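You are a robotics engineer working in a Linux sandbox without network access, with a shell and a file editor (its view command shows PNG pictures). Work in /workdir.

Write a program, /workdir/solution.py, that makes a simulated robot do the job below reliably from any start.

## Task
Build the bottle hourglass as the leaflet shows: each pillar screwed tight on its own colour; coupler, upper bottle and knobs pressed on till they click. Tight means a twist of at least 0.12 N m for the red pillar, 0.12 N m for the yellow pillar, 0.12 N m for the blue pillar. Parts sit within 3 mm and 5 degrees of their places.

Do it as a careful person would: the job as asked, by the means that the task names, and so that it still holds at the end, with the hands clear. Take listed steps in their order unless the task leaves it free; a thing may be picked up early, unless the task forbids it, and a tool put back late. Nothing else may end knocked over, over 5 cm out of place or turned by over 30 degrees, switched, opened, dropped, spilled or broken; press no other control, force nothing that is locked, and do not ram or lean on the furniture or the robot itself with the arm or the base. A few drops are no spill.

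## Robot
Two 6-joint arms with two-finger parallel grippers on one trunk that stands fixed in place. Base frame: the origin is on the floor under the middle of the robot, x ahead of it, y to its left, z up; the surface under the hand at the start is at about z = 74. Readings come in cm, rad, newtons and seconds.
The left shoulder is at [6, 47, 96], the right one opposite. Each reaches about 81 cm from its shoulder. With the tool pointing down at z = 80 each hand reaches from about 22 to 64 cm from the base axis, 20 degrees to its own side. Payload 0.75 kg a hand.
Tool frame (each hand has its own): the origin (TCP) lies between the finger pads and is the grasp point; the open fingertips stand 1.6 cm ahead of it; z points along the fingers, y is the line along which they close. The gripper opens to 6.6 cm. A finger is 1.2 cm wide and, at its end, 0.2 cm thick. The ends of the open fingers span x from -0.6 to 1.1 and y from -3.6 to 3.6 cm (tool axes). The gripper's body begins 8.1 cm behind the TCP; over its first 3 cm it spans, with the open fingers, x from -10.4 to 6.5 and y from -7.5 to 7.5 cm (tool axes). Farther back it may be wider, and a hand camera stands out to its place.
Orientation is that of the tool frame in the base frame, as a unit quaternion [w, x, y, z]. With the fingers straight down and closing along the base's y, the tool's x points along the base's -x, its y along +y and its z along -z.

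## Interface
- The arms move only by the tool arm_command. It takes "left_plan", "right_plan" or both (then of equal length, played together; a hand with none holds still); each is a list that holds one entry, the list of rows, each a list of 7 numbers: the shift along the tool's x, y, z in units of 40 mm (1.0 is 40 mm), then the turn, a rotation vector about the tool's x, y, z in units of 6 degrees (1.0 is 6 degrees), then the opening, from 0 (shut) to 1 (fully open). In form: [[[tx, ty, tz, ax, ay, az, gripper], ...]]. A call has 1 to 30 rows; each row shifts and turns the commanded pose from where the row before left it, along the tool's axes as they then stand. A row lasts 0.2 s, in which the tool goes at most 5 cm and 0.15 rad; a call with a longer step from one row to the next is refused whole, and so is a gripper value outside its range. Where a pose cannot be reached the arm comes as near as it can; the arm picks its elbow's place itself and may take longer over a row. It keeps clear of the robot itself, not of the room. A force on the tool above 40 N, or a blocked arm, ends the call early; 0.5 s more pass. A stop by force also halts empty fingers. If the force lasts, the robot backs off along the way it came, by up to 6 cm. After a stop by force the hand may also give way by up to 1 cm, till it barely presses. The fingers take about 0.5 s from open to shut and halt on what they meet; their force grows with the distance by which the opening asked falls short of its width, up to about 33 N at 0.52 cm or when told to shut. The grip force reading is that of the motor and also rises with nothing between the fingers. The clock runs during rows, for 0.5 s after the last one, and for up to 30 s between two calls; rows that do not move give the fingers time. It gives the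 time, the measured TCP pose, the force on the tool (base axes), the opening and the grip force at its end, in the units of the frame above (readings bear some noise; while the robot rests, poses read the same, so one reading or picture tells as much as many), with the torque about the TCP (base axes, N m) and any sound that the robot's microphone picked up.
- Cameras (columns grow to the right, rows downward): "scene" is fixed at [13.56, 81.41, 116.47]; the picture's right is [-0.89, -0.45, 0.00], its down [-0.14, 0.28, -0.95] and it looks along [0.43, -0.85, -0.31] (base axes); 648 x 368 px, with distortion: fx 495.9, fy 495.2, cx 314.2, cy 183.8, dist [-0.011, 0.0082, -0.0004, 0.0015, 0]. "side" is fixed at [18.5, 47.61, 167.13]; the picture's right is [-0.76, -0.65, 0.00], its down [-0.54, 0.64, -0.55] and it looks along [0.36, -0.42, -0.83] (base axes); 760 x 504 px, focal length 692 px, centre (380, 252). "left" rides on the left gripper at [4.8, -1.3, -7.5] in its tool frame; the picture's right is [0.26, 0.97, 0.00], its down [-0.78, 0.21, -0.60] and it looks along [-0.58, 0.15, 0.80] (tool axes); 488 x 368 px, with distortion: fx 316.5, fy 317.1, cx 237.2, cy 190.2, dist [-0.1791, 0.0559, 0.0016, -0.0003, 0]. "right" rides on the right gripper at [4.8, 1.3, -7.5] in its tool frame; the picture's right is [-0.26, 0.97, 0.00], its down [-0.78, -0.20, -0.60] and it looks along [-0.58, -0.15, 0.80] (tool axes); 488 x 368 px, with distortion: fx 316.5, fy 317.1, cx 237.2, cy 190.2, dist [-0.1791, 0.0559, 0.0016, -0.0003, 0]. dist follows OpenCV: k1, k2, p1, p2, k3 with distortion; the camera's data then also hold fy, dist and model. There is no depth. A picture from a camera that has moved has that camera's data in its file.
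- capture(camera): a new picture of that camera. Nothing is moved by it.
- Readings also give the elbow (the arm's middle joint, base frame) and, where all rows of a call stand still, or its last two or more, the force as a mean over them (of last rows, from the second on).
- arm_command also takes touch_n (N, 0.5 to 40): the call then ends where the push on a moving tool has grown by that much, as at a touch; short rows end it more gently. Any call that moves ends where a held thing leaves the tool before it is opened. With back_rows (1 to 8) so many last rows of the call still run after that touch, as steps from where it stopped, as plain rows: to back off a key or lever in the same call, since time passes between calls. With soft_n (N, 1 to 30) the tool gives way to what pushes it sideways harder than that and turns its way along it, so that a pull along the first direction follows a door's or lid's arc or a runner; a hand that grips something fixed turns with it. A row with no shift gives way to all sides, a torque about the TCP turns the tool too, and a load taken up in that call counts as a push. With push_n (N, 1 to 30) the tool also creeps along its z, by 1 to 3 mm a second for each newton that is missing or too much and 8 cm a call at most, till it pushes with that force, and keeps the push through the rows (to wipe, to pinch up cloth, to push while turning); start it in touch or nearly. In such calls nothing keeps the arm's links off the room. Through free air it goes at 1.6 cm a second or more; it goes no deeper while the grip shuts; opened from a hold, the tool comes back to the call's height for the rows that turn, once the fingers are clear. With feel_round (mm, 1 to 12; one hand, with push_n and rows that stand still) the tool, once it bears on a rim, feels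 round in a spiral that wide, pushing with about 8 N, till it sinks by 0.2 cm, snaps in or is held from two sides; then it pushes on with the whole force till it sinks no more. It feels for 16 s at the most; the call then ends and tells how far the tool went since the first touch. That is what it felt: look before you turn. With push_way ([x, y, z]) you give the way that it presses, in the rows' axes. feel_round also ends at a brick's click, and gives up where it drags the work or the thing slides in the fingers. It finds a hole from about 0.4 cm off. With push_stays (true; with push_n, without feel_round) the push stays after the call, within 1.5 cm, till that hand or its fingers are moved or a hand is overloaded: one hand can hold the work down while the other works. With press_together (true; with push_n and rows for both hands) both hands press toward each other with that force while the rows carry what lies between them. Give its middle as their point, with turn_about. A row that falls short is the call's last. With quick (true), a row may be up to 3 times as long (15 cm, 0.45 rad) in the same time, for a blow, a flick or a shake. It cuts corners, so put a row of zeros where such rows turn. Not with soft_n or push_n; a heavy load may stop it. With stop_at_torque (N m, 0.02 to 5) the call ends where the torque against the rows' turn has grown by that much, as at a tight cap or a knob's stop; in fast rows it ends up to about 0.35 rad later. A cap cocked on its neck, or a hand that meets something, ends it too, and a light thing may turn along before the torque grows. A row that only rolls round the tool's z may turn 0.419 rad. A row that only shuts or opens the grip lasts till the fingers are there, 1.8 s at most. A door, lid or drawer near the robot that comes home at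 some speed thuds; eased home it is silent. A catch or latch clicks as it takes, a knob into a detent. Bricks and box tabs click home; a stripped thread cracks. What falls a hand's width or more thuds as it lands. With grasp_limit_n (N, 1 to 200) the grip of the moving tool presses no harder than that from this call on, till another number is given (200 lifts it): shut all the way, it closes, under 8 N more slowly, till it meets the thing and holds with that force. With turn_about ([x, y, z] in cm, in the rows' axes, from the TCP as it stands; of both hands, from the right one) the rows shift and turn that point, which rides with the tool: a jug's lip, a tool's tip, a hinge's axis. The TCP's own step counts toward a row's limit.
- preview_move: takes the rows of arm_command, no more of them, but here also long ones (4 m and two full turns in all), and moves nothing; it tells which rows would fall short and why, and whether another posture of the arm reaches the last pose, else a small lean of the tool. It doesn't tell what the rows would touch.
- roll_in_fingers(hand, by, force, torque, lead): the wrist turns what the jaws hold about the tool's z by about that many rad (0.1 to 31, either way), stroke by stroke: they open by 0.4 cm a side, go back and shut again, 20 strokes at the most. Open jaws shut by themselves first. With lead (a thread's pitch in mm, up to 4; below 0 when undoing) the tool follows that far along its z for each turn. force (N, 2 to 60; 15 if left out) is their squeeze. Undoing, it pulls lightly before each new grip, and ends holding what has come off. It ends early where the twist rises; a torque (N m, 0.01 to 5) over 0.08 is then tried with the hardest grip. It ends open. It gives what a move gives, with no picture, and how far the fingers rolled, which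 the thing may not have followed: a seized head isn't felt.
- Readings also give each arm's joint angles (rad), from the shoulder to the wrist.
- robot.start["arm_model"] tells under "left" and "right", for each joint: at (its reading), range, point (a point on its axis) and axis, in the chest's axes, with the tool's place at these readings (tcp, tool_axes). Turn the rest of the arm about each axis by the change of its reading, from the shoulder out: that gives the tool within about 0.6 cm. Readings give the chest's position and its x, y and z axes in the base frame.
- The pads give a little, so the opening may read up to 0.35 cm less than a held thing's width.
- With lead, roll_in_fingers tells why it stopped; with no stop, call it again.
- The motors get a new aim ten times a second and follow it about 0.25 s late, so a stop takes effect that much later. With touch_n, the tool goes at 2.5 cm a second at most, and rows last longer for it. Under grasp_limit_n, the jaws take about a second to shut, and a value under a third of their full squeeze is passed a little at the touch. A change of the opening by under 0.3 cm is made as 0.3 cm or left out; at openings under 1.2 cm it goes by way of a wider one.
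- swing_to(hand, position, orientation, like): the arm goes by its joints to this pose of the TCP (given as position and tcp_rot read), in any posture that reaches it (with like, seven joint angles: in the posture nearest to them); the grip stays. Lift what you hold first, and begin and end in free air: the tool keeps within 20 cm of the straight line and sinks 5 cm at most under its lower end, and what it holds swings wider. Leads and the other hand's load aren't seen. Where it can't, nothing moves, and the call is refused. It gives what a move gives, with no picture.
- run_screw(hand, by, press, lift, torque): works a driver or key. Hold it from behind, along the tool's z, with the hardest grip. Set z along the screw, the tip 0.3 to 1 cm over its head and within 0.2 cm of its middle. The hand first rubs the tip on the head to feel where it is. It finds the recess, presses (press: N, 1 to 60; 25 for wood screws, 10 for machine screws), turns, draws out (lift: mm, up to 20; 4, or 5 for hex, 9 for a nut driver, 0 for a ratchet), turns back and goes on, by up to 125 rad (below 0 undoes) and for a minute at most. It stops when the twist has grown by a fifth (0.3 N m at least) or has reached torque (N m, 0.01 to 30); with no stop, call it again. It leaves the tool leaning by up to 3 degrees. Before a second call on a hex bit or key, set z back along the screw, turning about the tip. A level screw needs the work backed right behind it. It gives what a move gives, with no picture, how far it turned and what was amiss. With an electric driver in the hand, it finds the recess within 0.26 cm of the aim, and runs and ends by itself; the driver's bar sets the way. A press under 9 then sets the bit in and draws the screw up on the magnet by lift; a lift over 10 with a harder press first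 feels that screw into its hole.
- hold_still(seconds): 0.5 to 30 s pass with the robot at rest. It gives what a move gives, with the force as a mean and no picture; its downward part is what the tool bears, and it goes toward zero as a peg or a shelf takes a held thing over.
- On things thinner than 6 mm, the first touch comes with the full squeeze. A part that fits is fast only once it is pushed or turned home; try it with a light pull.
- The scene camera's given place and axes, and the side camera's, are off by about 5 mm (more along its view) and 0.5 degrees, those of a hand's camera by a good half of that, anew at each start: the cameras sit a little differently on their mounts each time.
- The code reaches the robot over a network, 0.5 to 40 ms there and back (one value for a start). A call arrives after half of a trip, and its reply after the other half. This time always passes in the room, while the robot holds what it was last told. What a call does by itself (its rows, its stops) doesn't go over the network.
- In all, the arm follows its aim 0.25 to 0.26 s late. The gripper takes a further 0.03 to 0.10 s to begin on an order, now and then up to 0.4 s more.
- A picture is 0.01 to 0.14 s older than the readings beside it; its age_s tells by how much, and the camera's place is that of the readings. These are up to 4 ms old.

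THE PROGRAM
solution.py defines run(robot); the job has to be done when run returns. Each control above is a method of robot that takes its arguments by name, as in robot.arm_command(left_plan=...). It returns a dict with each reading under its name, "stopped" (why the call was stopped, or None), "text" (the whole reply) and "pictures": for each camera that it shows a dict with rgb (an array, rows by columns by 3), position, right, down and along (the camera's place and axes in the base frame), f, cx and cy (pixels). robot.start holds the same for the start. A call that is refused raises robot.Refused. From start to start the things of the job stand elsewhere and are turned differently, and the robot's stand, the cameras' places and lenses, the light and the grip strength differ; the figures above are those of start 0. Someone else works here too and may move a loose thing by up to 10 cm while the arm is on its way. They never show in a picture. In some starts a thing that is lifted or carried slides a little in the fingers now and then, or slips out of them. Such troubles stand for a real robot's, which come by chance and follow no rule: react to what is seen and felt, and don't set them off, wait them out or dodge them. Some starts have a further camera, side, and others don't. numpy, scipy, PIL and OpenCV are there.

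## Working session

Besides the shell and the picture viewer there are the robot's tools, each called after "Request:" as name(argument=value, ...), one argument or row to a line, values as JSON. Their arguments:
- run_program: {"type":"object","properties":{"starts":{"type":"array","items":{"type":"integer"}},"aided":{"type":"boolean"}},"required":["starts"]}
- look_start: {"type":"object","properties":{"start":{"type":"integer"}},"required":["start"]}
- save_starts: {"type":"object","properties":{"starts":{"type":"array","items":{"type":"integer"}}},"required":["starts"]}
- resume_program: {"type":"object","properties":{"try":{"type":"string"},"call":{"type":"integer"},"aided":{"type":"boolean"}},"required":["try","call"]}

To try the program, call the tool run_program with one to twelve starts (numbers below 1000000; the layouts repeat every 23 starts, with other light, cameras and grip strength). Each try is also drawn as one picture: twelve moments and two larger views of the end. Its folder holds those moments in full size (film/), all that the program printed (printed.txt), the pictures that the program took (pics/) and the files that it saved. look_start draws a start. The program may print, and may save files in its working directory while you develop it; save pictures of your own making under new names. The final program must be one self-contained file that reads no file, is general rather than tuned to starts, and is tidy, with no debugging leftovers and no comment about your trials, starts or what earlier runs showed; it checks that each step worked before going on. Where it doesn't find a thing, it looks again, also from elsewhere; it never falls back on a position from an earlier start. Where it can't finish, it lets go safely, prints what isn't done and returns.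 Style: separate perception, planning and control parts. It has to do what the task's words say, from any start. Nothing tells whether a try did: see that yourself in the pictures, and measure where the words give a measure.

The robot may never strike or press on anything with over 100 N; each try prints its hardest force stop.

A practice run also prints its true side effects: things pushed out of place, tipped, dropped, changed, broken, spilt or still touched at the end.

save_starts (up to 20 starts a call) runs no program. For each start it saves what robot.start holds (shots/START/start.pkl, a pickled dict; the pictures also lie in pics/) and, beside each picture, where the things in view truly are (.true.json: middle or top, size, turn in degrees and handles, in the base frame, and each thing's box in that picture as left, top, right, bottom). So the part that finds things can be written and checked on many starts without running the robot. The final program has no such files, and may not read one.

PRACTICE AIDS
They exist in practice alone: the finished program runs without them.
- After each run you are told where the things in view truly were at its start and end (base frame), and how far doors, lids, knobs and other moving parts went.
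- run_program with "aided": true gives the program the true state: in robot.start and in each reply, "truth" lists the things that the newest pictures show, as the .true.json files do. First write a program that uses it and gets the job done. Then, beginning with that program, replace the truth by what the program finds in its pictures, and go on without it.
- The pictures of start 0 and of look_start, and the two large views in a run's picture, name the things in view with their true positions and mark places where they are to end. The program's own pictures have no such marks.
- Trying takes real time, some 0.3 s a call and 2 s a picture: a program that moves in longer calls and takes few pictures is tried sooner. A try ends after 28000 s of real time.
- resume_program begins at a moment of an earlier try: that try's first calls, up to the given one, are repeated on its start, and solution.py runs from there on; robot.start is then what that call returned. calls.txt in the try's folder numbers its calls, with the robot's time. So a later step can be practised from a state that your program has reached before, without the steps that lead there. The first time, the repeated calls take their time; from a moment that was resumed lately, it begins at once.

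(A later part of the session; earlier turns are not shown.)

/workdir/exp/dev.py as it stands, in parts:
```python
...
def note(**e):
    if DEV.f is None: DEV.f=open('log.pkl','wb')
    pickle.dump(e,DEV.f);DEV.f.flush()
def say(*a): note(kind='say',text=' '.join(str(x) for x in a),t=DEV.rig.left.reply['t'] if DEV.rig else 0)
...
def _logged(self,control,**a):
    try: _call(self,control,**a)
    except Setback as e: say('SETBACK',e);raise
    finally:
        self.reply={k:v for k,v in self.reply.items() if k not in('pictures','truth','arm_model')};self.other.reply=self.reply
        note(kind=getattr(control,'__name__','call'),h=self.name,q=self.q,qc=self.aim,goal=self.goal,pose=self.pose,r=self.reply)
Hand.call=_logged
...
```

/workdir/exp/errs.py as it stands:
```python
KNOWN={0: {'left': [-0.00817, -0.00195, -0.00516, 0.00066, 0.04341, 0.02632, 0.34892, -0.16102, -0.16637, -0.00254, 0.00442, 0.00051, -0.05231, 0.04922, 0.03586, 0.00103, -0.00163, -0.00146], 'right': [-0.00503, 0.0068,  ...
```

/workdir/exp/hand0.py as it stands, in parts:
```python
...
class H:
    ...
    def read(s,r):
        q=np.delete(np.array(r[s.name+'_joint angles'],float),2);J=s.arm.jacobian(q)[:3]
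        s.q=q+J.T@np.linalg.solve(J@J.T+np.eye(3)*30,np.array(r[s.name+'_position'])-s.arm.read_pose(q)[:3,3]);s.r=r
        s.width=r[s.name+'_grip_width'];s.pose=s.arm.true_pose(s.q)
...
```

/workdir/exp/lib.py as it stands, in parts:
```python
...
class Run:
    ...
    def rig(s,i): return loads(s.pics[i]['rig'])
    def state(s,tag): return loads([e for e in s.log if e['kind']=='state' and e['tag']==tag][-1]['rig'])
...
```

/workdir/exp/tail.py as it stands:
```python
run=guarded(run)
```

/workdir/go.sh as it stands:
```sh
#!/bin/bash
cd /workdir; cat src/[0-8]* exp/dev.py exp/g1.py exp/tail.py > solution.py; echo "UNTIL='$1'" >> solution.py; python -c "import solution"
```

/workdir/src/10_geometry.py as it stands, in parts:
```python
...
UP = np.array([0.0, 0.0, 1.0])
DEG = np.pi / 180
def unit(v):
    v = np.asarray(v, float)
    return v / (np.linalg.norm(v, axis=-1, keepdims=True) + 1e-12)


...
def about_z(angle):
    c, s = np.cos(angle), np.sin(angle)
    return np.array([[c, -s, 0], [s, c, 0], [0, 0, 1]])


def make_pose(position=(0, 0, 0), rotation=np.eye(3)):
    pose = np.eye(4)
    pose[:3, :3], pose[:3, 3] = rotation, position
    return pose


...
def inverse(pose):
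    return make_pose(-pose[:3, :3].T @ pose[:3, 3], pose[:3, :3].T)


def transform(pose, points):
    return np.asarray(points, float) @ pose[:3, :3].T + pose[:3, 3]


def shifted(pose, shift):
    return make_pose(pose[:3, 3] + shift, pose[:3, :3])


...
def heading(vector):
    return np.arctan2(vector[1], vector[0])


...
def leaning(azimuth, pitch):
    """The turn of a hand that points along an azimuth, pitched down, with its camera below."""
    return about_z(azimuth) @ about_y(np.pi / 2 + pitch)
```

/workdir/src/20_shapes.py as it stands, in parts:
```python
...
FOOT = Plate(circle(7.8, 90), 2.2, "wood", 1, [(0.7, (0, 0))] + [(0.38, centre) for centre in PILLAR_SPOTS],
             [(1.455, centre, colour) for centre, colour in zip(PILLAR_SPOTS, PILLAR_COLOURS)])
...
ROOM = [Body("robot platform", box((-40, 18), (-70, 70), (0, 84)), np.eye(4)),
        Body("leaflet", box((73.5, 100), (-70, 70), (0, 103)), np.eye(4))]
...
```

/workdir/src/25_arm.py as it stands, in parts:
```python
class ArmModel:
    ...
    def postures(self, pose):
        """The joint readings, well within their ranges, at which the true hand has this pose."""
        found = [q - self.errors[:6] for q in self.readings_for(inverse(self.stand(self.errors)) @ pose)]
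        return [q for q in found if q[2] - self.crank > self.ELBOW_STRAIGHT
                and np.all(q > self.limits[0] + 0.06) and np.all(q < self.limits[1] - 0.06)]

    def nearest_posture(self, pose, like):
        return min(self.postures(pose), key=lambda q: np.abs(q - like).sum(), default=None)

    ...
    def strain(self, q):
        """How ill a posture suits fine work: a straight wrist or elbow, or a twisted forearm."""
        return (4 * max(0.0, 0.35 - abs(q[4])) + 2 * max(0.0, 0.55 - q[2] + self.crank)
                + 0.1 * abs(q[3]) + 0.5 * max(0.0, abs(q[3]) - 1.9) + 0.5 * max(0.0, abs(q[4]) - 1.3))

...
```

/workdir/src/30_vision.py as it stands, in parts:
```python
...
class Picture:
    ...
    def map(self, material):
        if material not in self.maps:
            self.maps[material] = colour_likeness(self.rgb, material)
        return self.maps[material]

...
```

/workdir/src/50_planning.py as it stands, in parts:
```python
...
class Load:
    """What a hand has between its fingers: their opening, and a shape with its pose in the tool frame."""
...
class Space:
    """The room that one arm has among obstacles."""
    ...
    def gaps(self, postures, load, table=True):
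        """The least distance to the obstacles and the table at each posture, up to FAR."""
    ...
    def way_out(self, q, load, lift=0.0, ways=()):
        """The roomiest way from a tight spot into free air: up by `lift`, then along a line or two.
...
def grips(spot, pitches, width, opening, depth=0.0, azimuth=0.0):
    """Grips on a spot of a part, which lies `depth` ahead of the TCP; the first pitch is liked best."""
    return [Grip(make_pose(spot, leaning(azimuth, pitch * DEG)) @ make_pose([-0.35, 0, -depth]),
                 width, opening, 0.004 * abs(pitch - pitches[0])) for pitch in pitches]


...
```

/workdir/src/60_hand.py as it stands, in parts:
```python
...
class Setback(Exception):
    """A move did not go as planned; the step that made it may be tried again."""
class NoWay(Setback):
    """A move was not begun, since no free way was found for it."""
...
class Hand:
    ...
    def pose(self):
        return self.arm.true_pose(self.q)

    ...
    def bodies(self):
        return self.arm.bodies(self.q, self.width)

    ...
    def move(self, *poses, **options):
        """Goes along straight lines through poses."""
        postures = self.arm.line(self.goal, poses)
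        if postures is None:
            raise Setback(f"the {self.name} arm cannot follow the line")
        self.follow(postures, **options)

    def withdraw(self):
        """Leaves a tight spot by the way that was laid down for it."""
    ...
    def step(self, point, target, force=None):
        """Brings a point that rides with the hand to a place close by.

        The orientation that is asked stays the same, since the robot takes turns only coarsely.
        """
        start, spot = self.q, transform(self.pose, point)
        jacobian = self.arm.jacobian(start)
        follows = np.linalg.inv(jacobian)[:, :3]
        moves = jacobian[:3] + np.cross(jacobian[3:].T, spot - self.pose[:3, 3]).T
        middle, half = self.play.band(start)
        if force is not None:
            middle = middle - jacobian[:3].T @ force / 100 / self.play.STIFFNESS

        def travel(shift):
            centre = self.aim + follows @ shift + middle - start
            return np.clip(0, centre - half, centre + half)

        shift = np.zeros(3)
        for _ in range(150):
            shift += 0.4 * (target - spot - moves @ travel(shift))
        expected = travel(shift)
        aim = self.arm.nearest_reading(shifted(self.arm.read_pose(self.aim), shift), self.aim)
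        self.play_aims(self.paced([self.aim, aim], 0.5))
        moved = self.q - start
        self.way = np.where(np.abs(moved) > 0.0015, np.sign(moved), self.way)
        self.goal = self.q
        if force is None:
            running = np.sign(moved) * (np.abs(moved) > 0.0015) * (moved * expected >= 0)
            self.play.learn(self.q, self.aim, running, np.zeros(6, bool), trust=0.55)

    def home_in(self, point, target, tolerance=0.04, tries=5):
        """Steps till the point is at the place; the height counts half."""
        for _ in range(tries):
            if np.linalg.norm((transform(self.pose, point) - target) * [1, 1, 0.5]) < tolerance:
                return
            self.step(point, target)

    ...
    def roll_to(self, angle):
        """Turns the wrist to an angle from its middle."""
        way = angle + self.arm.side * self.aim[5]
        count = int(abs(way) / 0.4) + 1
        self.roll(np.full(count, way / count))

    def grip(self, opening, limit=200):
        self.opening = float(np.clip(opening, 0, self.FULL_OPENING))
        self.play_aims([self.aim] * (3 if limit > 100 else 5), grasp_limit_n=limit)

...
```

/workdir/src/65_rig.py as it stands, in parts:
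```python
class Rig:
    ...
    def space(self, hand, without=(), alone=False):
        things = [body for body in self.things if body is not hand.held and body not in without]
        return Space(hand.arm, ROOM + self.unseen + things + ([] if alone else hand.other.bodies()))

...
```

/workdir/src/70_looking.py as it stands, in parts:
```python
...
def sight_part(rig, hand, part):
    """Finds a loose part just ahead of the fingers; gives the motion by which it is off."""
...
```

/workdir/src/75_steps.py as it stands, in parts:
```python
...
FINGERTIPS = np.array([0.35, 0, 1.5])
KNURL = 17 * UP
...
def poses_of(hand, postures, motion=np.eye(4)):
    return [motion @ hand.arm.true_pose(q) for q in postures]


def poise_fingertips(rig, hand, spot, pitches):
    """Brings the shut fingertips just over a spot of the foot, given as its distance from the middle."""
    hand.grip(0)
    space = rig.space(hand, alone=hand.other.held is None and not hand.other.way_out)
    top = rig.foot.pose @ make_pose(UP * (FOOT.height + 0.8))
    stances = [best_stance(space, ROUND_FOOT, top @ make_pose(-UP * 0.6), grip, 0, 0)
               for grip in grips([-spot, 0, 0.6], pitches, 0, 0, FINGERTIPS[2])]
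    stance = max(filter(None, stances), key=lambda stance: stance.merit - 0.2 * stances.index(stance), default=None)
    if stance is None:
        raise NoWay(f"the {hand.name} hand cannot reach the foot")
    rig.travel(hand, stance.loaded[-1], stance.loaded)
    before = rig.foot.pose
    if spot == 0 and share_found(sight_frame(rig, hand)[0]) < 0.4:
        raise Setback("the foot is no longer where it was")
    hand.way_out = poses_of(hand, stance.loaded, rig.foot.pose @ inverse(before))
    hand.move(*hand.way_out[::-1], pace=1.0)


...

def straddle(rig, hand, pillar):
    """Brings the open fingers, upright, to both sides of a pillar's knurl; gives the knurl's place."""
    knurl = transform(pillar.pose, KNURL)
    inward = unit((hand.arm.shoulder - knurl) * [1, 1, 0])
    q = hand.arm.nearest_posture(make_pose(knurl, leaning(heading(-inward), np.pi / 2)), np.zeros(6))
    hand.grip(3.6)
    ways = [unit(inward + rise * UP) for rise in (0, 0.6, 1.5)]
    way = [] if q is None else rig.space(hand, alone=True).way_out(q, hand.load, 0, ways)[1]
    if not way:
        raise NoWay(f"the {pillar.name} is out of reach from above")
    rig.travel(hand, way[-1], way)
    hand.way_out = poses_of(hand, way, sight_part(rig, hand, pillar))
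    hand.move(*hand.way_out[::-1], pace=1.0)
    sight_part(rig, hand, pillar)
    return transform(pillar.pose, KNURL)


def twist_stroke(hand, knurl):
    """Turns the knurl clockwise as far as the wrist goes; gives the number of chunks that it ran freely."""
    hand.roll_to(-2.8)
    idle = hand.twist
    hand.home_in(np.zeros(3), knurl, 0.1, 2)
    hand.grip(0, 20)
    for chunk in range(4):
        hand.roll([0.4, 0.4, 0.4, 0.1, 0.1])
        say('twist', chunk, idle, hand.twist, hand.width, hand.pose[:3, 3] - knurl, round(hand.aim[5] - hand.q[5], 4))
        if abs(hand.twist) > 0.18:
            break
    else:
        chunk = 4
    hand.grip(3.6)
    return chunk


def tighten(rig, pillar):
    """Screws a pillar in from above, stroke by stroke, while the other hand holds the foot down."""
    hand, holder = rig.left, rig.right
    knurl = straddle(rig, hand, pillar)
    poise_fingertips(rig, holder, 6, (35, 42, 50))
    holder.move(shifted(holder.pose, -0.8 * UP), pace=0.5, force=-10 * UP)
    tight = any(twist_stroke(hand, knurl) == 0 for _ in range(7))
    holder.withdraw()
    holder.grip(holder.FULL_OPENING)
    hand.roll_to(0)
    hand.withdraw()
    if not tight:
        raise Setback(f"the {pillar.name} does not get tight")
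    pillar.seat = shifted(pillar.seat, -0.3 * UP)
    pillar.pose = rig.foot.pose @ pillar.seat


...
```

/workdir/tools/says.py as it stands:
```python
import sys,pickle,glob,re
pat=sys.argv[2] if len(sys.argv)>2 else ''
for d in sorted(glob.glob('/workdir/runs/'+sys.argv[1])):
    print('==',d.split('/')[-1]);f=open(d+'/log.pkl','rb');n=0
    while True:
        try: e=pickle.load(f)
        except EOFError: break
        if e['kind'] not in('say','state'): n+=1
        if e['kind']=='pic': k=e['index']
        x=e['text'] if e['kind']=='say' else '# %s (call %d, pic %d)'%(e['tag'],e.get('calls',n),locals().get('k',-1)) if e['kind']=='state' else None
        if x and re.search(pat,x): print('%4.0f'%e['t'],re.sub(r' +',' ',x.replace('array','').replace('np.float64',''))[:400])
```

Request:
resume_program(
  try="029_start0",
  call=172,
  aided=true,
)

```text
start 0: the program ran to its end; ended at 239 s after 26 calls; force stops 0; side effects: none; picture: runs/031_start0/film.png
truly, at the start (base frame, cm): hourglass foot middle [48.5, -2.0, 75.1], turned -175.0 degrees; brass collar middle [55.7, 34.2, 75.0], turned -33.0 degrees; brass collar middle [52.1, 29.6, 75.0], turned 156.0 degrees; brass collar middle [59.3, 28.3, 75.0], turned 40.0 degrees; three-armed yoke middle [51.6, 18.5, 76.0], turned 90.0 degrees; cork cup middle [56.2, -39.0, 75.7], turned 158.0 degrees; cork cup middle [44.2, -34.7, 75.7], turned -88.0 degrees; sand-filled mini bottle middle [58.0, -21.0, 79.1], turned -74.0 degrees; red pillar middle [65.0, 24.0, 86.0], turned -90.0 degrees; ball knob middle [60.5, 20.6, 75.7], turned -84.0 degrees; yellow pillar middle [65.0, 16.0, 86.0], turned -90.0 degrees; ball knob middle [39.0, 24.1, 75.1], turned 58.0 degrees; blue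 pillar middle [65.0, 32.0, 86.0], turned -90.0 degrees; ball knob middle [64.8, 38.4, 75.1], turned -118.0 degrees; neck coupler middle [64.7, -35.6, 76.1], turned -172.0 degrees; empty mini bottle middle [60.6, -29.7, 79.1], turned -83.0 degrees
truly, at the end (base frame, cm): hourglass foot middle [34.7, -0.1, 75.1], turned 158.0 degrees; brass collar middle [55.7, 34.2, 75.0], turned -33.0 degrees; brass collar middle [52.1, 29.6, 75.0], turned 156.0 degrees; brass collar middle [59.3, 28.3, 75.0], turned 40.0 degrees; three-armed yoke middle [51.6, 18.5, 76.0], turned 90.0 degrees; cork cup middle [56.2, -39.0, 75.7], turned 158.0 degrees; cork cup middle [44.2, -34.7, 75.7], turned -88.0 degrees; sand-filled mini bottle middle [58.0, -21.0, 79.1], turned -74.0 degrees; red pillar middle [32.6, -5.3, 87.1], turned -160.0 degrees; ball knob middle [60.5, 20.6, 75.7], turned -84.0 degrees; yellow pillar middle [65.0, 16.0, 86.0], turned -90.0 degrees; ball knob middle [39.0, 24.1, 75.1], turned 58.0 degrees; blue pillar middle [65.0, 32.0, 86.0], turned -90.0 degrees; ball knob middle [64.8, 38.4, 75.1], turned -118.0 degrees; empty mini bottle middle [60.6, -29.7, 79.1], turned -83.0 degrees; hourglass bottles tray middle [53.2, -27.4, 76.1], turned -88.0 degrees
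resumed /workdir/runs/029_start0 mounted red pillar 0.009
y", line 2099, in _logged
    try: _call(self,control,**a)
         ~~~~~^^^^^^^^^^^^^^^^^^
  File "solution.py", line 1469, in call
    raise Setback(f"the {self.name} arm refused a move: {refusal}") from refusal
<run_path>.Setback: the left arm refused a move: it found no way there; nothing moved
```

```bash
cd /workdir; python tools/says.py '031_start0' | cut -c1-600; cat runs/031_start0/calls.txt | tail -27 | tr '\n' ';'; cat tools/calls.py; python tools/calls.py 031_start0 0 26 | cut -c1-250
```

```text
== 031_start0
 231 twist 0 -0.04 0.31 0.0 [ 0.9 -0.19 1.18] -1.0954
 239 TRUTH red pillar (([34.7, -0.1, 75.1]), 0, 158.0) [('red pill', [-2.1, -5.2, 12.0], 0)]
 239 # tight red pillar (call 25, pic 1)
 239 SETBACK the left arm refused a move: it found no way there; nothing moved
 239 EXC im(self.play.aim_for(q, self.way)) / ~~~~~~~~~~~~~~^^^^^^^^^^^^^^^^^^^^^^^^^^^^^^^^ / File "solution.py", line 1495, in swing_aim / self.call(self.robot.swing_to, hand=self.name, position=pose[:3, 3].tolist(), / ~~~~~~~~~^^^^^^^^^^^^^^^^^^^^^^^^^^^^^^^^^^^^^^^^^^^^^^^^^^^^^^^^^^^^^^^^^^^^ / orientation=np.roll(Rotation.from_matrix(pose[:3, :3]).as_quat(), 1).tolist(), / ^^^^^^^^^^^^^^^^^^^^^^^
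 239 cpu 1.44345663
 239 # end (call 26, pic 1)
171 185.9 s capture;172 186.6 s capture;173 187.8 s arm_command;174 190.4 s swing_to;175 191.6 s swing_to;176 191.6 s capture;177 193.3 s arm_command;178 193.3 s capture;179 195.0 s arm_command;180 196.7 s arm_command;181 198.7 s swing_to;182 199.6 s swing_to;183 202.5 s swing_to;184 205.2 s arm_command;185 206.9 s arm_command;186 209.0 s arm_command;187 215.5 s arm_command;188 222.0 s arm_command;189 225.8 s arm_command;190 227.3 s arm_command;191 230.0 s arm_command;192 230.7 s arm_command;193 232.0 s arm_command;194 235.1 s arm_command;195 236.6 s arm_command;196 239.3 s arm_command;197 239.3 s capture;exec(open('/workdir/exp/lib.py').read())
R=Run(sys.argv[1]);a,b=int(sys.argv[2]),int(sys.argv[3]);pt=np.array(eval(sys.argv[4])) if len(sys.argv)>4 else np.zeros(3);n=0
for e in R.log:
    if e['kind'] not in('say','state'): n+=1
    if a<=n<=b:
        if e['kind']=='pic': print(n,'pic',e['index'],e['h'])
        elif e['kind']=='say': print('   ',e['text'][:150])
        elif e['kind']!='state': r=e['r'];h=e['h'];print(n,'%.0f'%r['t'],h[0],e['kind'][:5],transform(e['pose'],pt).round(2),'lag',(1000*(e['q']-e['qc'])).round(0).astype(int),'F',np.round(r[h+'_wrist_force']).astype(int),'w',r[h+'_grip_width'],r['stopped'] or '')
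1 188 l call [30.9   2.94 92.37] lag [  4  28   1  18   4 -20] F [ 3 -5 -5] w 3.46 
2 190 l call [28.    8.73 92.89] lag [  12  127 -644   79 1686  -64] F [-3  6 -1] w 3.46 
3 192 l call [31.32  2.69 93.03] lag [  -3  249 -381   -1  154    0] F [-5 10 -2] w 3.46 
4 pic 0 left
5 193 l call [33.02 -0.39 92.87] lag [ -5   4  26   4  -9 -10] F [-5 12 -2] w 3.46 
6 pic 1 left
7 195 r call [32.3  -6.44 79.76] lag [ -3  24   1 -15  -4   7] F [ 2  1 -3] w 0.0 
8 197 l call [31.28  2.5  92.83] lag [ -2  44 -11   2  12  -8] F [  7 -11   0] w 3.46 
9 199 l call [ 29.99  32.98 107.86] lag [ -523 -1038   862     7  -122     1] F [ 4 -3  3] w 3.46 
10 200 r call [33.88 -5.29 86.1 ] lag [  -3 -108    1    3  -21   -2] F [ 0  1 -3] w 0.0 
11 202 r call [27.65 -5.47 86.56] lag [  282  -102   258 -1985  -927  2446] F [ 3  6 -5] w 0.0 
12 205 r call [29.59 -1.67 78.06] lag [-7  6 16 -1  9  1] F [-2 -6  4] w 0.0 
13 207 r call [29.68 -1.18 77.87] lag [ -4 -21  -7  -3 -23   2] F [-1 -3 18] w 0.0 
14 209 l call [ 29.92  33.07 107.8 ] lag [  2  11   6  -3   4 -14] F [ 2 -1  0] w 3.46 
15 216 l call [ 35.57  21.33 104.8 ] lag [ 0  5 18 -1  5 10] F [-4  6 -3] w 3.46 
16 222 l call [36.18  6.89 97.11] lag [-8 10 12  8  2  2] F [-4  8 -2] w 3.46 
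17 226 l call [35.65  0.62 93.69] lag [-31  -7  -4 -10  -8  17] F [ 5  0 10] w 3.67 
18 227 l call [34.38 -0.27 93.79] lag [-39  -4 -18 -15 -12   9] F [ 9 -7 12] w 3.64 
19 230 l call [33.64 -0.53 93.57] lag [-27  -4 -12  -8 -13   9] F [ 5 -2 10] w 0.0 
20 231 l call [33.82 -0.56 94.07] lag [ -27  -13  -11  -20  -18 1095] F [ 8 -8 16] w 0.0 
    twist 0 -0.04 0.31 0.0 [ 0.9  -0.19  1.18] -1.0954
21 232 l call [33.9  -0.55 94.58] lag [ -29  -22  -12  -17  -19 1091] F [ 7 -2 17] w 3.46 
22 235 r call [27.35 -4.75 86.6 ] lag [ -1  26   0 -31  -4  19] F [ 1  5 -6] w 0.0 
23 237 r call [27.49 -4.99 86.46] lag [-1 24  2 -3  8  1] F [ 4  4 -4] w 6.59 
24 239 l call [31.94 -0.39 91.52] lag [   2   15   16  -11   -5 1066] F [0 1 0] w 3.6 Traceback (most recent call last):
  File "/workdir/tools/calls.py", line 8, in <module>
    elif e['kind']!='state': r=e['r'];h=e['h'];print(n,'%.0f'%r['t'],h[0],e['kind'][:5],transform(e['pose'],pt).round(2),'lag',(1000*(e['q']-e['qc'])).round(0).astype(int),'F',np.round(r[h+'_wrist_force']).astype(int),'w',r[h+'_grip_width'],r['stopped'] or '')
                               ~^^^^^
KeyError: 'r'
```

View /workdir/runs/031_start0/film.png

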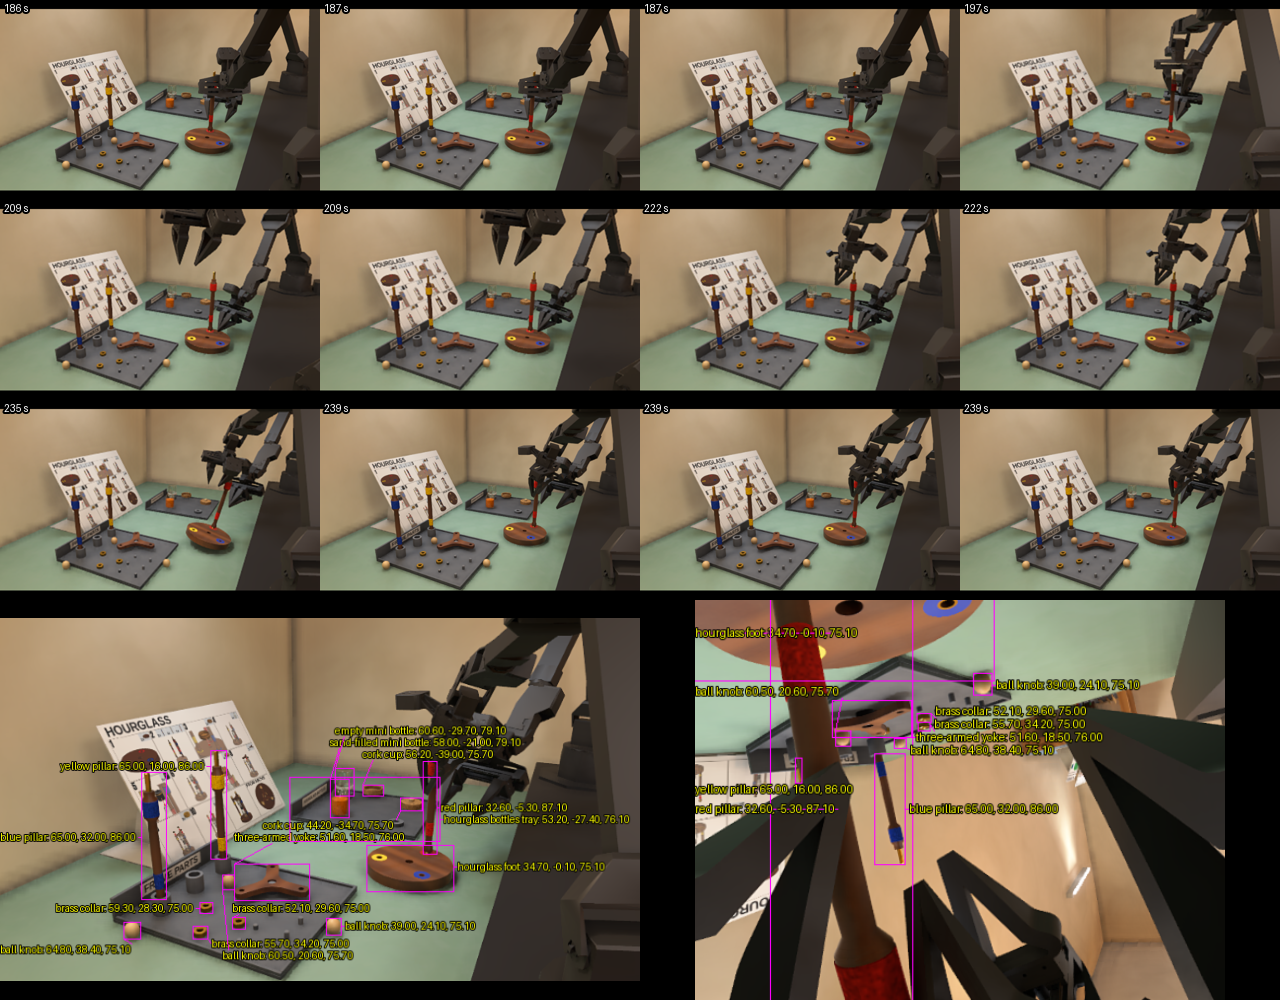

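```bash
cd /workdir; python - <<'E'
p='src/75_steps.py';s=open(p).read()
s=s.replace('''def poise_fingertips(rig, hand, spot, pitches):''','''def poise_fingertips(rig, hand, spot, pitches, reserved=()):''')
s=s.replace('''    space = rig.space(hand, alone=hand.other.held is None and not hand.other.way_out)
    top''','''    space = Space(hand.arm, rig.space(hand, alone=True).bodies + list(reserved))
    top''')
a=s.index('def straddle');b=s.index('def twist_stroke')
s=s[:a]+'''def way_to_knurl(rig, hand, pillar):
    """The postures from upright fingers at both sides of a pillar's knurl out into free air."""
    knurl = transform(pillar.pose, KNURL)
    inward = unit((hand.arm.shoulder - knurl) * [1, 1, 0])
    q = hand.arm.nearest_posture(make_pose(knurl, leaning(heading(-inward), np.pi / 2)), np.zeros(6))
    ways = [unit(inward + rise * UP) for rise in (0, 0.6, 1.5)]
    way = [] if q is None else rig.space(hand, alone=True).way_out(q, Load(3.6), 0, ways)[1]
    if not way:
        raise NoWay(f"the {pillar.name} is out of reach from above")
    return way


'''+s[b:]
s=s.replace('''    knurl = straddle(rig, hand, pillar)
    poise_fingertips(rig, holder, 6, (35, 42, 50))
    holder.move(shifted(holder.pose, -0.8 * UP), pace=0.5, force=-10 * UP)
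''','''    way = way_to_knurl(rig, hand, pillar)
    swept = [body for roll in np.linspace(-2.8, 2.8, 8) for body in hand.arm.bodies(way[0] + np.eye(6)[5] * roll, 3.6)]
    poise_fingertips(rig, holder, 6, (35, 28, 42), swept + hand.arm.bodies(way[-1], 3.6))
    holder.move(shifted(holder.pose, -0.8 * UP), pace=0.5, force=-10 * UP)
    hand.grip(3.6)
    rig.travel(hand, way[-1], first=False)
    hand.way_out = poses_of(hand, way, sight_part(rig, hand, pillar))
    hand.move(*hand.way_out[::-1], pace=1.0)
    sight_part(rig, hand, pillar)
    knurl = transform(pillar.pose, KNURL)
''')
s=s.replace('''    holder.withdraw()
    holder.grip(holder.FULL_OPENING)
    hand.roll_to(0)
    hand.withdraw()
''','''    hand.roll_to(0)
    hand.withdraw()
    holder.withdraw()
    holder.grip(holder.FULL_OPENING)
''')
open(p,'w').write(s)
p='src/60_hand.py';s=open(p).read()
s=s.replace('''        jacobian = self.arm.jacobian(start)
''','''        if np.linalg.norm(target - spot) > 3:
            raise Setback(f"the {self.name} hand is far from where it should be")
        jacobian = self.arm.jacobian(start)
''')
open(p,'w').write(s)
p='tools/calls.py';s=open(p).read()
s=s.replace("elif e['kind']!='state':","elif 'r' in e:")
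open(p,'w').write(s)
p='exp/dev.py';s=open(p).read()
s=s.replace("note(kind=getattr(control,'__name__','call'),h=self.name,q=self.q,qc=self.aim,","note(kind='swing' if 'position' in a else 'rows',h=self.name,q=self.q,qc=self.q if 'position' in a else self.aim,")
open(p,'w').write(s)
E
./go.sh 'tight blue pillar'
```

```text
(no output)
```

Request:
resume_program(
  try="029_start0",
  call=172,
  aided=true,
)

```text
start 0: the program ran to its end; ended at 258 s after 44 calls; force stops 0; side effects: hourglass foot is still touched; hourglass red is still touched; picture: runs/032_start0/film.png
truly, at the start (base frame, cm): hourglass foot middle [48.5, -2.0, 75.1], turned -175.0 degrees; brass collar middle [55.7, 34.2, 75.0], turned -33.0 degrees; brass collar middle [52.1, 29.6, 75.0], turned 156.0 degrees; brass collar middle [59.3, 28.3, 75.0], turned 40.0 degrees; three-armed yoke middle [51.6, 18.5, 76.0], turned 90.0 degrees; cork cup middle [56.2, -39.0, 75.7], turned 158.0 degrees; cork cup middle [44.2, -34.7, 75.7], turned -88.0 degrees; sand-filled mini bottle middle [58.0, -21.0, 79.1], turned -74.0 degrees; red pillar middle [65.0, 24.0, 86.0], turned -90.0 degrees; ball knob middle [60.5, 20.6, 75.7], turned -84.0 degrees; yellow pillar middle [65.0, 16.0, 86.0], turned -90.0 degrees; ball knob middle [39.0, 24.1, 75.1], turned 58.0 degrees; blue pillar middle [65.0, 32.0, 86.0], turned -90.0 degrees; ball knob middle [64.8, 38.4, 75.1], turned -118.0 degrees; neck coupler middle [64.7, -35.6, 76.1], turned -172.0 degrees; empty mini bottle middle [60.6, -29.7, 79.1], turned -83.0 degrees
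truly, at the end (base frame, cm): hourglass foot middle [37.1, 2.7, 75.8], turned 139.0 degrees; brass collar middle [55.7, 34.2, 75.0], turned -33.0 degrees; brass collar middle [52.1, 29.6, 75.0], turned 156.0 degrees; brass collar middle [59.3, 28.3, 75.0], turned 40.0 degrees; three-armed yoke middle [51.6, 18.5, 76.0], turned 90.0 degrees; cork cup middle [56.2, -39.0, 75.7], turned 158.0 degrees; cork cup middle [44.2, -34.7, 75.7], turned -88.0 degrees; sand-filled mini bottle middle [58.0, -21.0, 79.1], turned -74.0 degrees; red pillar middle [32.2, -2.0, 86.8], turned -175.0 degrees; ball knob middle [60.5, 20.6, 75.7], turned -84.0 degrees; yellow pillar middle [65.0, 16.0, 86.0], turned -90.0 degrees; ball knob middle [39.0, 24.1, 75.1], turned 58.0 degrees; blue pillar middle [65.0, 32.0, 86.0], turned -90.0 degrees; ball knob middle [64.8, 38.4, 75.1], turned -118.0 degrees; empty mini bottle middle [60.6, -29.7, 79.1], turned -83.0 degrees; hourglass bottles tray middle [53.2, -27.4, 76.1], turned -88.0 degrees
resumed /workdir/runs/029_start0 mounted red pillar 0.009
lf,control,**a)
         ~~~~~^^^^^^^^^^^^^^^^^^
  File "solution.py", line 1480, in call
    raise Setback(f"the {self.name} arm was {self.reply['stopped']}")
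<run_path>.Setback: the left arm was stopped in row 5 (left hand): the held thing left the tool; the commanded pose is now the measured one
```

```bash
cd /workdir; python tools/says.py '032_start0' | cut -c1-400
```

```text
== 032_start0
 210 twist 0 -0.07 0.08 2.05 [-0.19 -0.05 0.03] -0.0086
 212 twist 1 -0.07 0.12 2.05 [-0.19 -0.1 0.03] -0.0056
 213 twist 2 -0.07 0.11 2.05 [ 0.01 -0.07 0.03] -0.0076
 215 twist 3 -0.07 0.05 2.05 [ 0.15 -0.05 0. ] -0.0056
 225 twist 0 -0.06 0.1 2.02 [-0.19 -0.33 -0.05] -0.0029
 227 twist 1 -0.06 0.1 2.02 [-0.16 -0.32 -0.06] -0.0039
 228 twist 2 -0.06 0.11 2.02 [ 0.12 -0.17 -0.05] -0.0039
 230 twist 3 -0.06 0.08 2.02 [ 0.36 -0.22 -0.1 ] -0.0039
 240 twist 0 -0.05 0.1 2.09 [ 0.11 0.11 -0.18] -0.0105
 242 twist 1 -0.05 0.05 2.09 [ 0.09 0.06 -0.2 ] -0.0035
 243 twist 2 -0.05 0.11 2.09 [ 0.08 0.09 -0.19] -0.0095
 245 twist 3 -0.05 0.09 2.09 [ 0.1 0.08 -0.21] -0.0045
 254 twist 0 -0.04 0.1 2.05 [-0.11 -0.03 -0.1 ] -0.007
 256 twist 1 -0.04 0.1 2.05 [ 0.18 0.06 -0.12] -0.004
 258 SETBACK the left arm was stopped in row 5 (left hand): the held thing left the tool; the commanded pose is now the measured one
 258 EXC ~~~~~~~~~^^^^^^^^^^^^^^^^^^^^^^^^^^^ / File "solution.py", line 1591, in roll / self.play_aims([self.aim - np.r_[np.zeros(5), self.arm.side * angle] for angle in np.cumsum(angles)]) / ~~~~~~~~~~~~~~^^^^^^^^^^^^^^^^^^^^^^^^^^^^^^^^^^^^^^^^^^^^^^^^^^^^^^^^^^^^^^^^^^^^^^^^^^^^^^^^^^^^^^^ / File "solution.py", line 1491, in play_aims / self.call(self.robot.arm_command, **{self.name + "_plan":
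 258 cpu 2.36913066
 258 # end (call 44, pic 1)
```

```bash
cd /workdir; python tools/calls.py 032_start0 0 46 | cut -c1-150 | grep -v twist
```

```text
1 188 r rows [32.35 -6.42 79.75] lag [-3 25  1 -9 -4 10] F [ 4  5 -4] w 0.0 
2 190 r swing [35.81 -3.98 95.69] lag [0 0 0 0 0 0] F [-1  1 -4] w 0.0 
3 194 r swing [29.85 -3.68 79.51] lag [0 0 0 0 0 0] F [2 1 2] w 0.0 
4 195 r rows [30.25 -1.86 78.07] lag [ -6   5  14 -15   7   8] F [-2 -6  3] w 0.0 
5 196 r rows [30.43 -1.43 77.87] lag [ -6 -20  -7  -2 -25   8] F [ 0 -3 16] w 0.0 
6 198 l rows [30.86  3.01 92.41] lag [  4  25   4  18   4 -20] F [ 3 -4 -5] w 3.46 
7 200 l swing [27.98  8.73 92.97] lag [0 0 0 0 0 0] F [-3  8  0] w 3.46 
8 201 l swing [31.39  2.73 93.  ] lag [0 0 0 0 0 0] F [-4 10 -2] w 3.46 
9 pic 0 left
10 203 l rows [33.03 -0.42 92.89] lag [-4 11 12  0  5 -1] F [-5 12 -1] w 3.46 
11 pic 1 left
12 205 l rows [33.05 -0.58 92.83] lag [ -3  15   7   0   2 -13] F [-2  2  1] w 3.46 
13 206 l rows [33.01 -0.52 92.8 ] lag [-4 18 16  0 -5 -5] F [-2  5 -2] w 3.46 
14 207 l rows [32.96 -0.43 92.93] lag [-4 20 15  0 -3 -5] F [-4  9 -2] w 3.46 
15 209 l rows [32.97 -0.44 92.94] lag [-4 21 13  0 -2 -5] F [-2  4  1] w 2.05 
16 210 l rows [32.75 -0.45 92.9 ] lag [-2 24  8  2  8  9] F [-6 11  0] w 2.05 
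17 212 l rows [32.75 -0.5  92.9 ] lag [-1 24  9  0  5  6] F [ 4 -8  3] w 2.05 
18 213 l rows [32.95 -0.47 92.89] lag [-2 25  8 -5  2  8] F [0 2 0] w 2.05 
19 215 l rows [33.09 -0.45 92.87] lag [-5 25  8 -3  0  6] F [ 4 -8  1] w 2.05 
20 216 l rows [33.07 -0.46 92.88] lag [-6 25  8 -1 -1  3] F [ 2 -4  0] w 3.64 
21 219 l rows [32.94 -0.56 92.93] lag [ -3  25   7   0   0 -14] F [ 4 -7  1] w 3.64 
22 220 l rows [32.77 -0.18 92.91] lag [ 3 31 17  0 -7  1] F [ 1 -4 -1] w 3.64 
23 222 l rows [33.01 -0.51 92.81] lag [ 3 11 15 -1  4  0] F [-7 12 -2] w 3.64 
24 224 l rows [33.07 -0.66 92.87] lag [ 2 15  6  1  5  0] F [ 0 -2  4] w 2.02 
25 225 l rows [32.75 -0.73 92.81] lag [ 6 16  7  6  9  3] F [-6 10  0] w 2.02 
26 227 l rows [32.78 -0.72 92.8 ] lag [ 6 16  7  5  8  4] F [-6  9  0] w 2.02 
27 228 l rows [33.06 -0.57 92.82] lag [ 2 15  8  0  7  4] F [ 2 -3  4] w 2.02 
28 230 l rows [33.3  -0.62 92.76] lag [-1 15  9 -1 -2  4] F [-3  6  0] w 2.02 
29 231 l rows [33.3  -0.61 92.56] lag [-1 16 15 -1 -8  1] F [ 4 -6  1] w 3.64 
30 234 l rows [33.22 -0.54 92.54] lag [ -1  16  15   1  -4 -14] F [-2  4 -1] w 3.64 
31 236 l rows [33.03 -0.46 93.25] lag [-4 22 12  0  2 -6] F [-3  8 -3] w 3.64 
32 236 l rows [32.97 -0.39 92.8 ] lag [-5 38 -2  0  5 -6] F [  7 -13   1] w 3.64 
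33 238 l rows [33.03 -0.3  92.7 ] lag [-6 35  7 -1 -2 -6] F [ 1 -1  0] w 2.09 
34 240 l rows [33.05 -0.29 92.69] lag [-6 35  7 -1 -2 10] F [-1  2 -1] w 2.09 
35 242 l rows [33.03 -0.34 92.67] lag [-6 36  7 -1 -3  3] F [  7 -10  -1] w 2.09 
36 243 l rows [33.02 -0.31 92.68] lag [-5 35  7 -3 -2  9] F [ 3 -6  0] w 2.09 
37 245 l rows [33.04 -0.32 92.66] lag [-5 35  9 -3 -4  4] F [  5 -10   0] w 2.09 
38 246 l rows [32.95 -0.27 92.66] lag [-5 31 16 -3 -7  4] F [ 4 -7 -2] w 3.56 
39 249 l rows [32.8  -0.26 92.8 ] lag [ -3  30  13   0   0 -14] F [ 2 -4  0] w 3.56 
40 250 l rows [32.94 -0.47 92.8 ] lag [ 3 14 16  0  0 -3] F [-5  6 -1] w 3.56 
41 253 l rows [33.09 -0.6  92.78] lag [ 1 14 16  0 -9 -3] F [ 3 -5  2] w 2.05 
42 254 l rows [32.83 -0.43 92.76] lag [ 2 14 17  5  4  7] F [-7 13  0] w 2.05 
43 256 l rows [33.12 -0.34 92.74] lag [-2 15 16  2  2  4] F [-5  9  0] w 2.05 
    SETBACK the left arm was stopped in row 5 (left hand): the held thing left the tool; the commanded pose is now the measured one
44 258 l rows [33.26 -0.26 92.82] lag [0 0 0 0 0 0] F [-4  9 -2] w 0.0 stopped in row 5 (left hand): the held thing left the tool; the commanded pose 
    EXC  ~~~~~~~~~^^^^^^^^^^^^^^^^^^^^^^^^^^^ /   File "solution.py", line 1591, in roll /     self.play_aims([self.aim - np.r_[np.zeros(5), self.arm.
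    cpu 2.36913066
```

View /workdir/runs/032_start0/film.png

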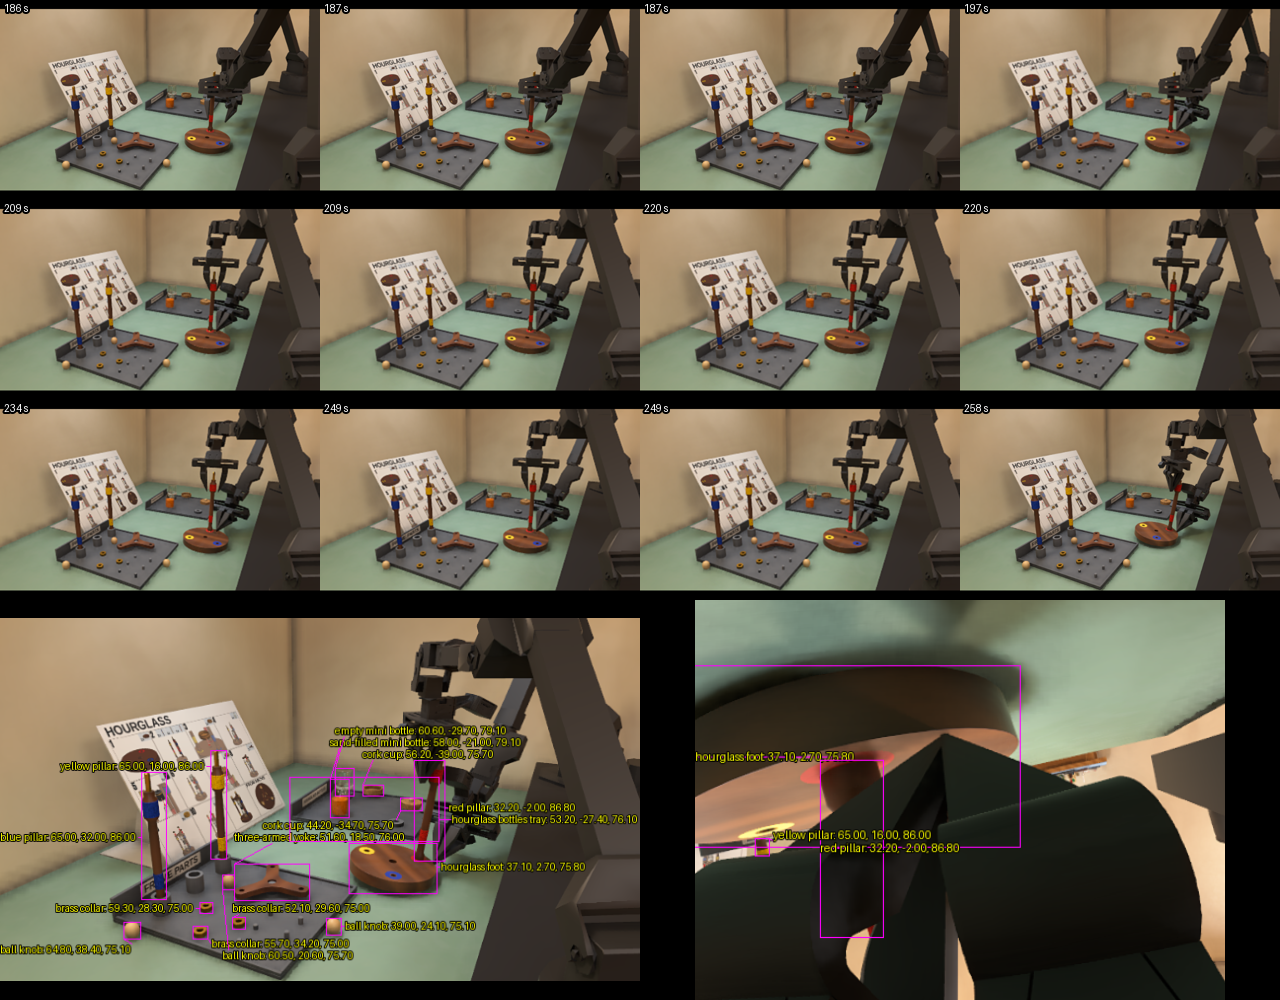

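```bash
cd /workdir; python - <<'E'
p='src/75_steps.py';s=open(p).read()
s=s.replace("poise_fingertips(rig, holder, 6, (35, 28, 42),","poise_fingertips(rig, holder, 1.6, (35, 30, 42),")
s=s.replace("pace=0.5, force=-10 * UP)","pace=0.5, force=-16 * UP)\n    say('holder', holder.force, transform(inverse(rig.foot.pose) @ holder.pose, FINGERTIPS))")
s=s.replace("hand.home_in(np.zeros(3), knurl, 0.1, 2)","hand.home_in(np.zeros(3), knurl, 0.15, 2)")
open(p,'w').write(s)
E
./go.sh 'tight blue pillar'
```

```text
(no output)
```

Request:
resume_program(
  try="029_start0",
  call=172,
  aided=true,
)

```text
start 0: the program ran to its end; ended at 188 s after 1 calls; force stops 0; side effects: none; picture: runs/033_start0/film.png
truly, at the start (base frame, cm): hourglass foot middle [48.5, -2.0, 75.1], turned -175.0 degrees; brass collar middle [55.7, 34.2, 75.0], turned -33.0 degrees; brass collar middle [52.1, 29.6, 75.0], turned 156.0 degrees; brass collar middle [59.3, 28.3, 75.0], turned 40.0 degrees; three-armed yoke middle [51.6, 18.5, 76.0], turned 90.0 degrees; cork cup middle [56.2, -39.0, 75.7], turned 158.0 degrees; cork cup middle [44.2, -34.7, 75.7], turned -88.0 degrees; sand-filled mini bottle middle [58.0, -21.0, 79.1], turned -74.0 degrees; red pillar middle [65.0, 24.0, 86.0], turned -90.0 degrees; ball knob middle [60.5, 20.6, 75.7], turned -84.0 degrees; yellow pillar middle [65.0, 16.0, 86.0], turned -90.0 degrees; ball knob middle [39.0, 24.1, 75.1], turned 58.0 degrees; blue pillar middle [65.0, 32.0, 86.0], turned -90.0 degrees; ball knob middle [64.8, 38.4, 75.1], turned -118.0 degrees; neck coupler middle [64.7, -35.6, 76.1], turned -172.0 degrees; empty mini bottle middle [60.6, -29.7, 79.1], turned -83.0 degrees
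truly, at the end (base frame, cm): hourglass foot middle [32.4, 4.7, 75.1], turned -175.0 degrees; brass collar middle [55.7, 34.2, 75.0], turned -33.0 degrees; brass collar middle [52.1, 29.6, 75.0], turned 156.0 degrees; brass collar middle [59.3, 28.3, 75.0], turned 40.0 degrees; three-armed yoke middle [51.6, 18.5, 76.0], turned 90.0 degrees; cork cup middle [56.2, -39.0, 75.7], turned 158.0 degrees; cork cup middle [44.2, -34.7, 75.7], turned -88.0 degrees; sand-filled mini bottle middle [58.0, -21.0, 79.1], turned -74.0 degrees; red pillar middle [32.9, -0.8, 87.1], turned -132.0 degrees; ball knob middle [60.5, 20.6, 75.7], turned -84.0 degrees; yellow pillar middle [65.0, 16.0, 86.0], turned -90.0 degrees; ball knob middle [39.0, 24.1, 75.1], turned 58.0 degrees; blue pillar middle [65.0, 32.0, 86.0], turned -90.0 degrees; ball knob middle [64.8, 38.4, 75.1], turned -118.0 degrees; empty mini bottle middle [60.6, -29.7, 79.1], turned -83.0 degrees; hourglass bottles tray middle [53.2, -27.4, 76.1], turned -88.0 degrees
resumed /workdir/runs/029_start0 mounted red pillar 0.009
ept + hand.arm.bodies(way[-1], 3.6))
    ~~~~~~~~~~~~~~~~^^^^^^^^^^^^^^^^^^^^^^^^^^^^^^^^^^^^^^^^^^^^^^^^^^^^^^^^^^^^^^^^^^^^^^^
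  File "solution.py", line 1853, in poise_fingertips
    raise NoWay(f"the {hand.name} hand cannot reach the foot")
<run_path>.NoWay: the right hand cannot reach the foot
```

```bash
cd /workdir; python tools/says.py '033_start0' | cut -c1-400 | grep -v 'twist . -0.0. 0.\(0\|1[0-3]\|1 \)'
```

```text
== 033_start0
 188 EXC Traceback (most recent call last): / File "solution.py", line 2164, in run / try: f(robot) / ~^^^^^^^ / File "solution.py", line 2198, in run / f();checkpoint(name) / ~^^ / File "solution.py", line 2196, in <lambda> / if 'pillar'==p.name.split()[1 if ' ' in p.name else 0]: S+=[('tight '+p.name,lambda p=p:(tighten(rig,p),report(rig,p.name)))] / ~~~~~~~^^^^^^^ / File "solution.py", line 203
 188 cpu 1.10010688
 188 # end (call 1, pic -1)
```

```bash
cd /workdir; cat > exp/d2.py <<'E'
exec(open('/workdir/exp/lib.py').read())
R=Run('029_start0');rig=R.state('mounted red pillar');hand,holder=rig.hands;pillar=rig.parts[0]
way=way_to_knurl(rig,hand,pillar)
swept = [body for roll in np.linspace(-2.8, 2.8, 8) for body in hand.arm.bodies(way[0] + np.eye(6)[5] * roll, 3.6)]
for name,res in (('none',[]),('swept',swept),('far',hand.arm.bodies(way[-1],3.6))):
    space=Space(holder.arm,rig.space(holder,alone=True).bodies+res)
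    top=rig.foot.pose@make_pose(UP*(FOOT.height+0.2))
    for g in grips([-1.6,0,0.6],(35,42),0,0,1.5):
        o=[]
        for a in np.arange(48)*7.5*DEG:
            P=top@make_pose(rotation=about_z(a))@g.pose
            for q in holder.arm.postures(P):
                if abs(q[3])<2.4:o.append((round(heading(P[:,2])/DEG),round(float(space.gaps([q],Load(0))[0]),1),round(float(holder.arm.strain(q)),1),round(space.way_out(q,Load(0))[0],1)))
        print(name,[tuple(map(float,x)) for x in o if x[1]>0])
E
python exp/d2.py
```

```text
none [(44.0, 0.1, 0.4, 0.1), (44.0, 0.1, 0.1, 0.1), (51.0, 0.1, 0.1, 0.1)]
none [(-16.0, 0.3, 0.2, 0.3), (-16.0, 0.3, 0.4, 0.3), (29.0, 0.3, 0.1, 0.3), (29.0, 0.3, 0.2, 0.3), (36.0, 0.4, 0.2, 0.4), (36.0, 0.4, 0.1, 0.4), (44.0, 0.4, 0.2, 0.4), (44.0, 0.4, 0.2, 0.4), (51.0, 0.4, 0.5, 0.3), (51.0, 0.4, 0.6, 0.3), (141.0, 0.2, 0.1, 0.2), (141.0, 0.2, 0.5, 0.2)]
swept []
swept [(-16.0, 0.3, 0.2, -inf), (-16.0, 0.3, 0.4, -inf), (29.0, 0.1, 0.1, -inf), (29.0, 0.1, 0.2, -inf)]
far [(51.0, 0.1, 0.1, -inf)]
far [(-16.0, 0.3, 0.2, -inf), (-16.0, 0.3, 0.4, -inf), (141.0, 0.2, 0.1, 0.1), (141.0, 0.2, 0.5, 0.1)]
```

```bash
cd /workdir; cat >> exp/lib.py <<'E'
def limiting(space,q,load):
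    g=[(float(Space(space.arm,[b]).gaps([q],load,False)[0]),b.name) for b in space.bodies]+[(float(Space(space.arm,ROOM[1:]).gaps([q],load)[0]),'table')]
    g=min(g);return '%s %.1f'%(g[1][:10],g[0])
E
cat > exp/d2.py <<'E'
exec(open('/workdir/exp/lib.py').read())
R=Run('029_start0');rig=R.state('mounted red pillar');hand,holder=rig.hands;pillar=rig.parts[0]
way=way_to_knurl(rig,hand,pillar)
swept = [body for roll in np.linspace(-2.8, 2.8, 8) for body in hand.arm.bodies(way[0] + np.eye(6)[5] * roll, 3.6)]
for spot in (1.6,3,4):
    space=Space(holder.arm,rig.space(holder,alone=True).bodies+swept)
    top=rig.foot.pose@make_pose(UP*(FOOT.height+0.2))
    for g in grips([-spot,0,0.6],(30,35),0,0,1.5):
        o=[]
        for a in np.arange(24)*15*DEG:
            P=top@make_pose(rotation=about_z(a))@g.pose
            for q in holder.arm.postures(P)[:1]:
                o.append((round(heading(P[:,2])/DEG),limiting(space,q,Load(0))))
        print(spot,sorted(o))
E
python exp/d2.py
```

```text
1.6 [(-9, 'robot plat -1.4'), (6, 'robot plat -1.7'), (21, 'robot plat -1.8'), (36, 'robot plat -1.4'), (51, 'robot plat -1.5'), (66, 'finger -0.3'), (81, 'red pillar -0.6'), (96, 'red pillar -0.5'), (111, 'red pillar -0.6'), (126, 'red pillar -0.4')]
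1.6 [(-9, 'robot plat -0.8'), (6, 'robot plat -0.9'), (21, 'robot plat -0.6'), (36, 'robot plat -0.1'), (51, 'finger -0.4'), (66, 'red pillar -0.7'), (81, 'finger -0.7'), (96, 'finger -0.7'), (111, 'red pillar -1.1'), (126, 'red pillar -0.9')]
3 [(-9, 'robot plat -2.0'), (6, 'robot plat -2.4'), (21, 'robot plat -2.0'), (36, 'robot plat -1.7'), (51, 'robot plat -1.5'), (66, 'finger -0.0'), (81, 'red pillar -0.6'), (96, 'red pillar -0.6'), (111, 'red pillar -0.6'), (126, 'finger -0.2')]
3 [(-9, 'robot plat -1.9'), (6, 'robot plat -2.3'), (21, 'robot plat -1.9'), (36, 'robot plat -0.9'), (51, 'finger -0.0'), (66, 'finger -0.3'), (81, 'red pillar -0.6'), (96, 'red pillar -0.7'), (111, 'red pillar -0.7'), (126, 'red pillar -0.5')]
4 [(-9, 'robot plat -3.0'), (6, 'robot plat -3.4'), (21, 'robot plat -2.9'), (36, 'robot plat -2.1'), (51, 'robot plat -1.5'), (66, 'foot 0.4'), (81, 'red pillar -0.2'), (96, 'red pillar -0.6'), (111, 'red pillar -0.2'), (126, 'foot 0.4')]
4 [(-9, 'robot plat -2.9'), (6, 'robot plat -3.3'), (21, 'robot plat -2.8'), (36, 'robot plat -1.7'), (51, 'robot plat -0.6'), (66, 'finger -0.3'), (81, 'finger -0.4'), (96, 'red pillar -0.6'), (111, 'finger -0.4'), (126, 'finger -0.2')]
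```

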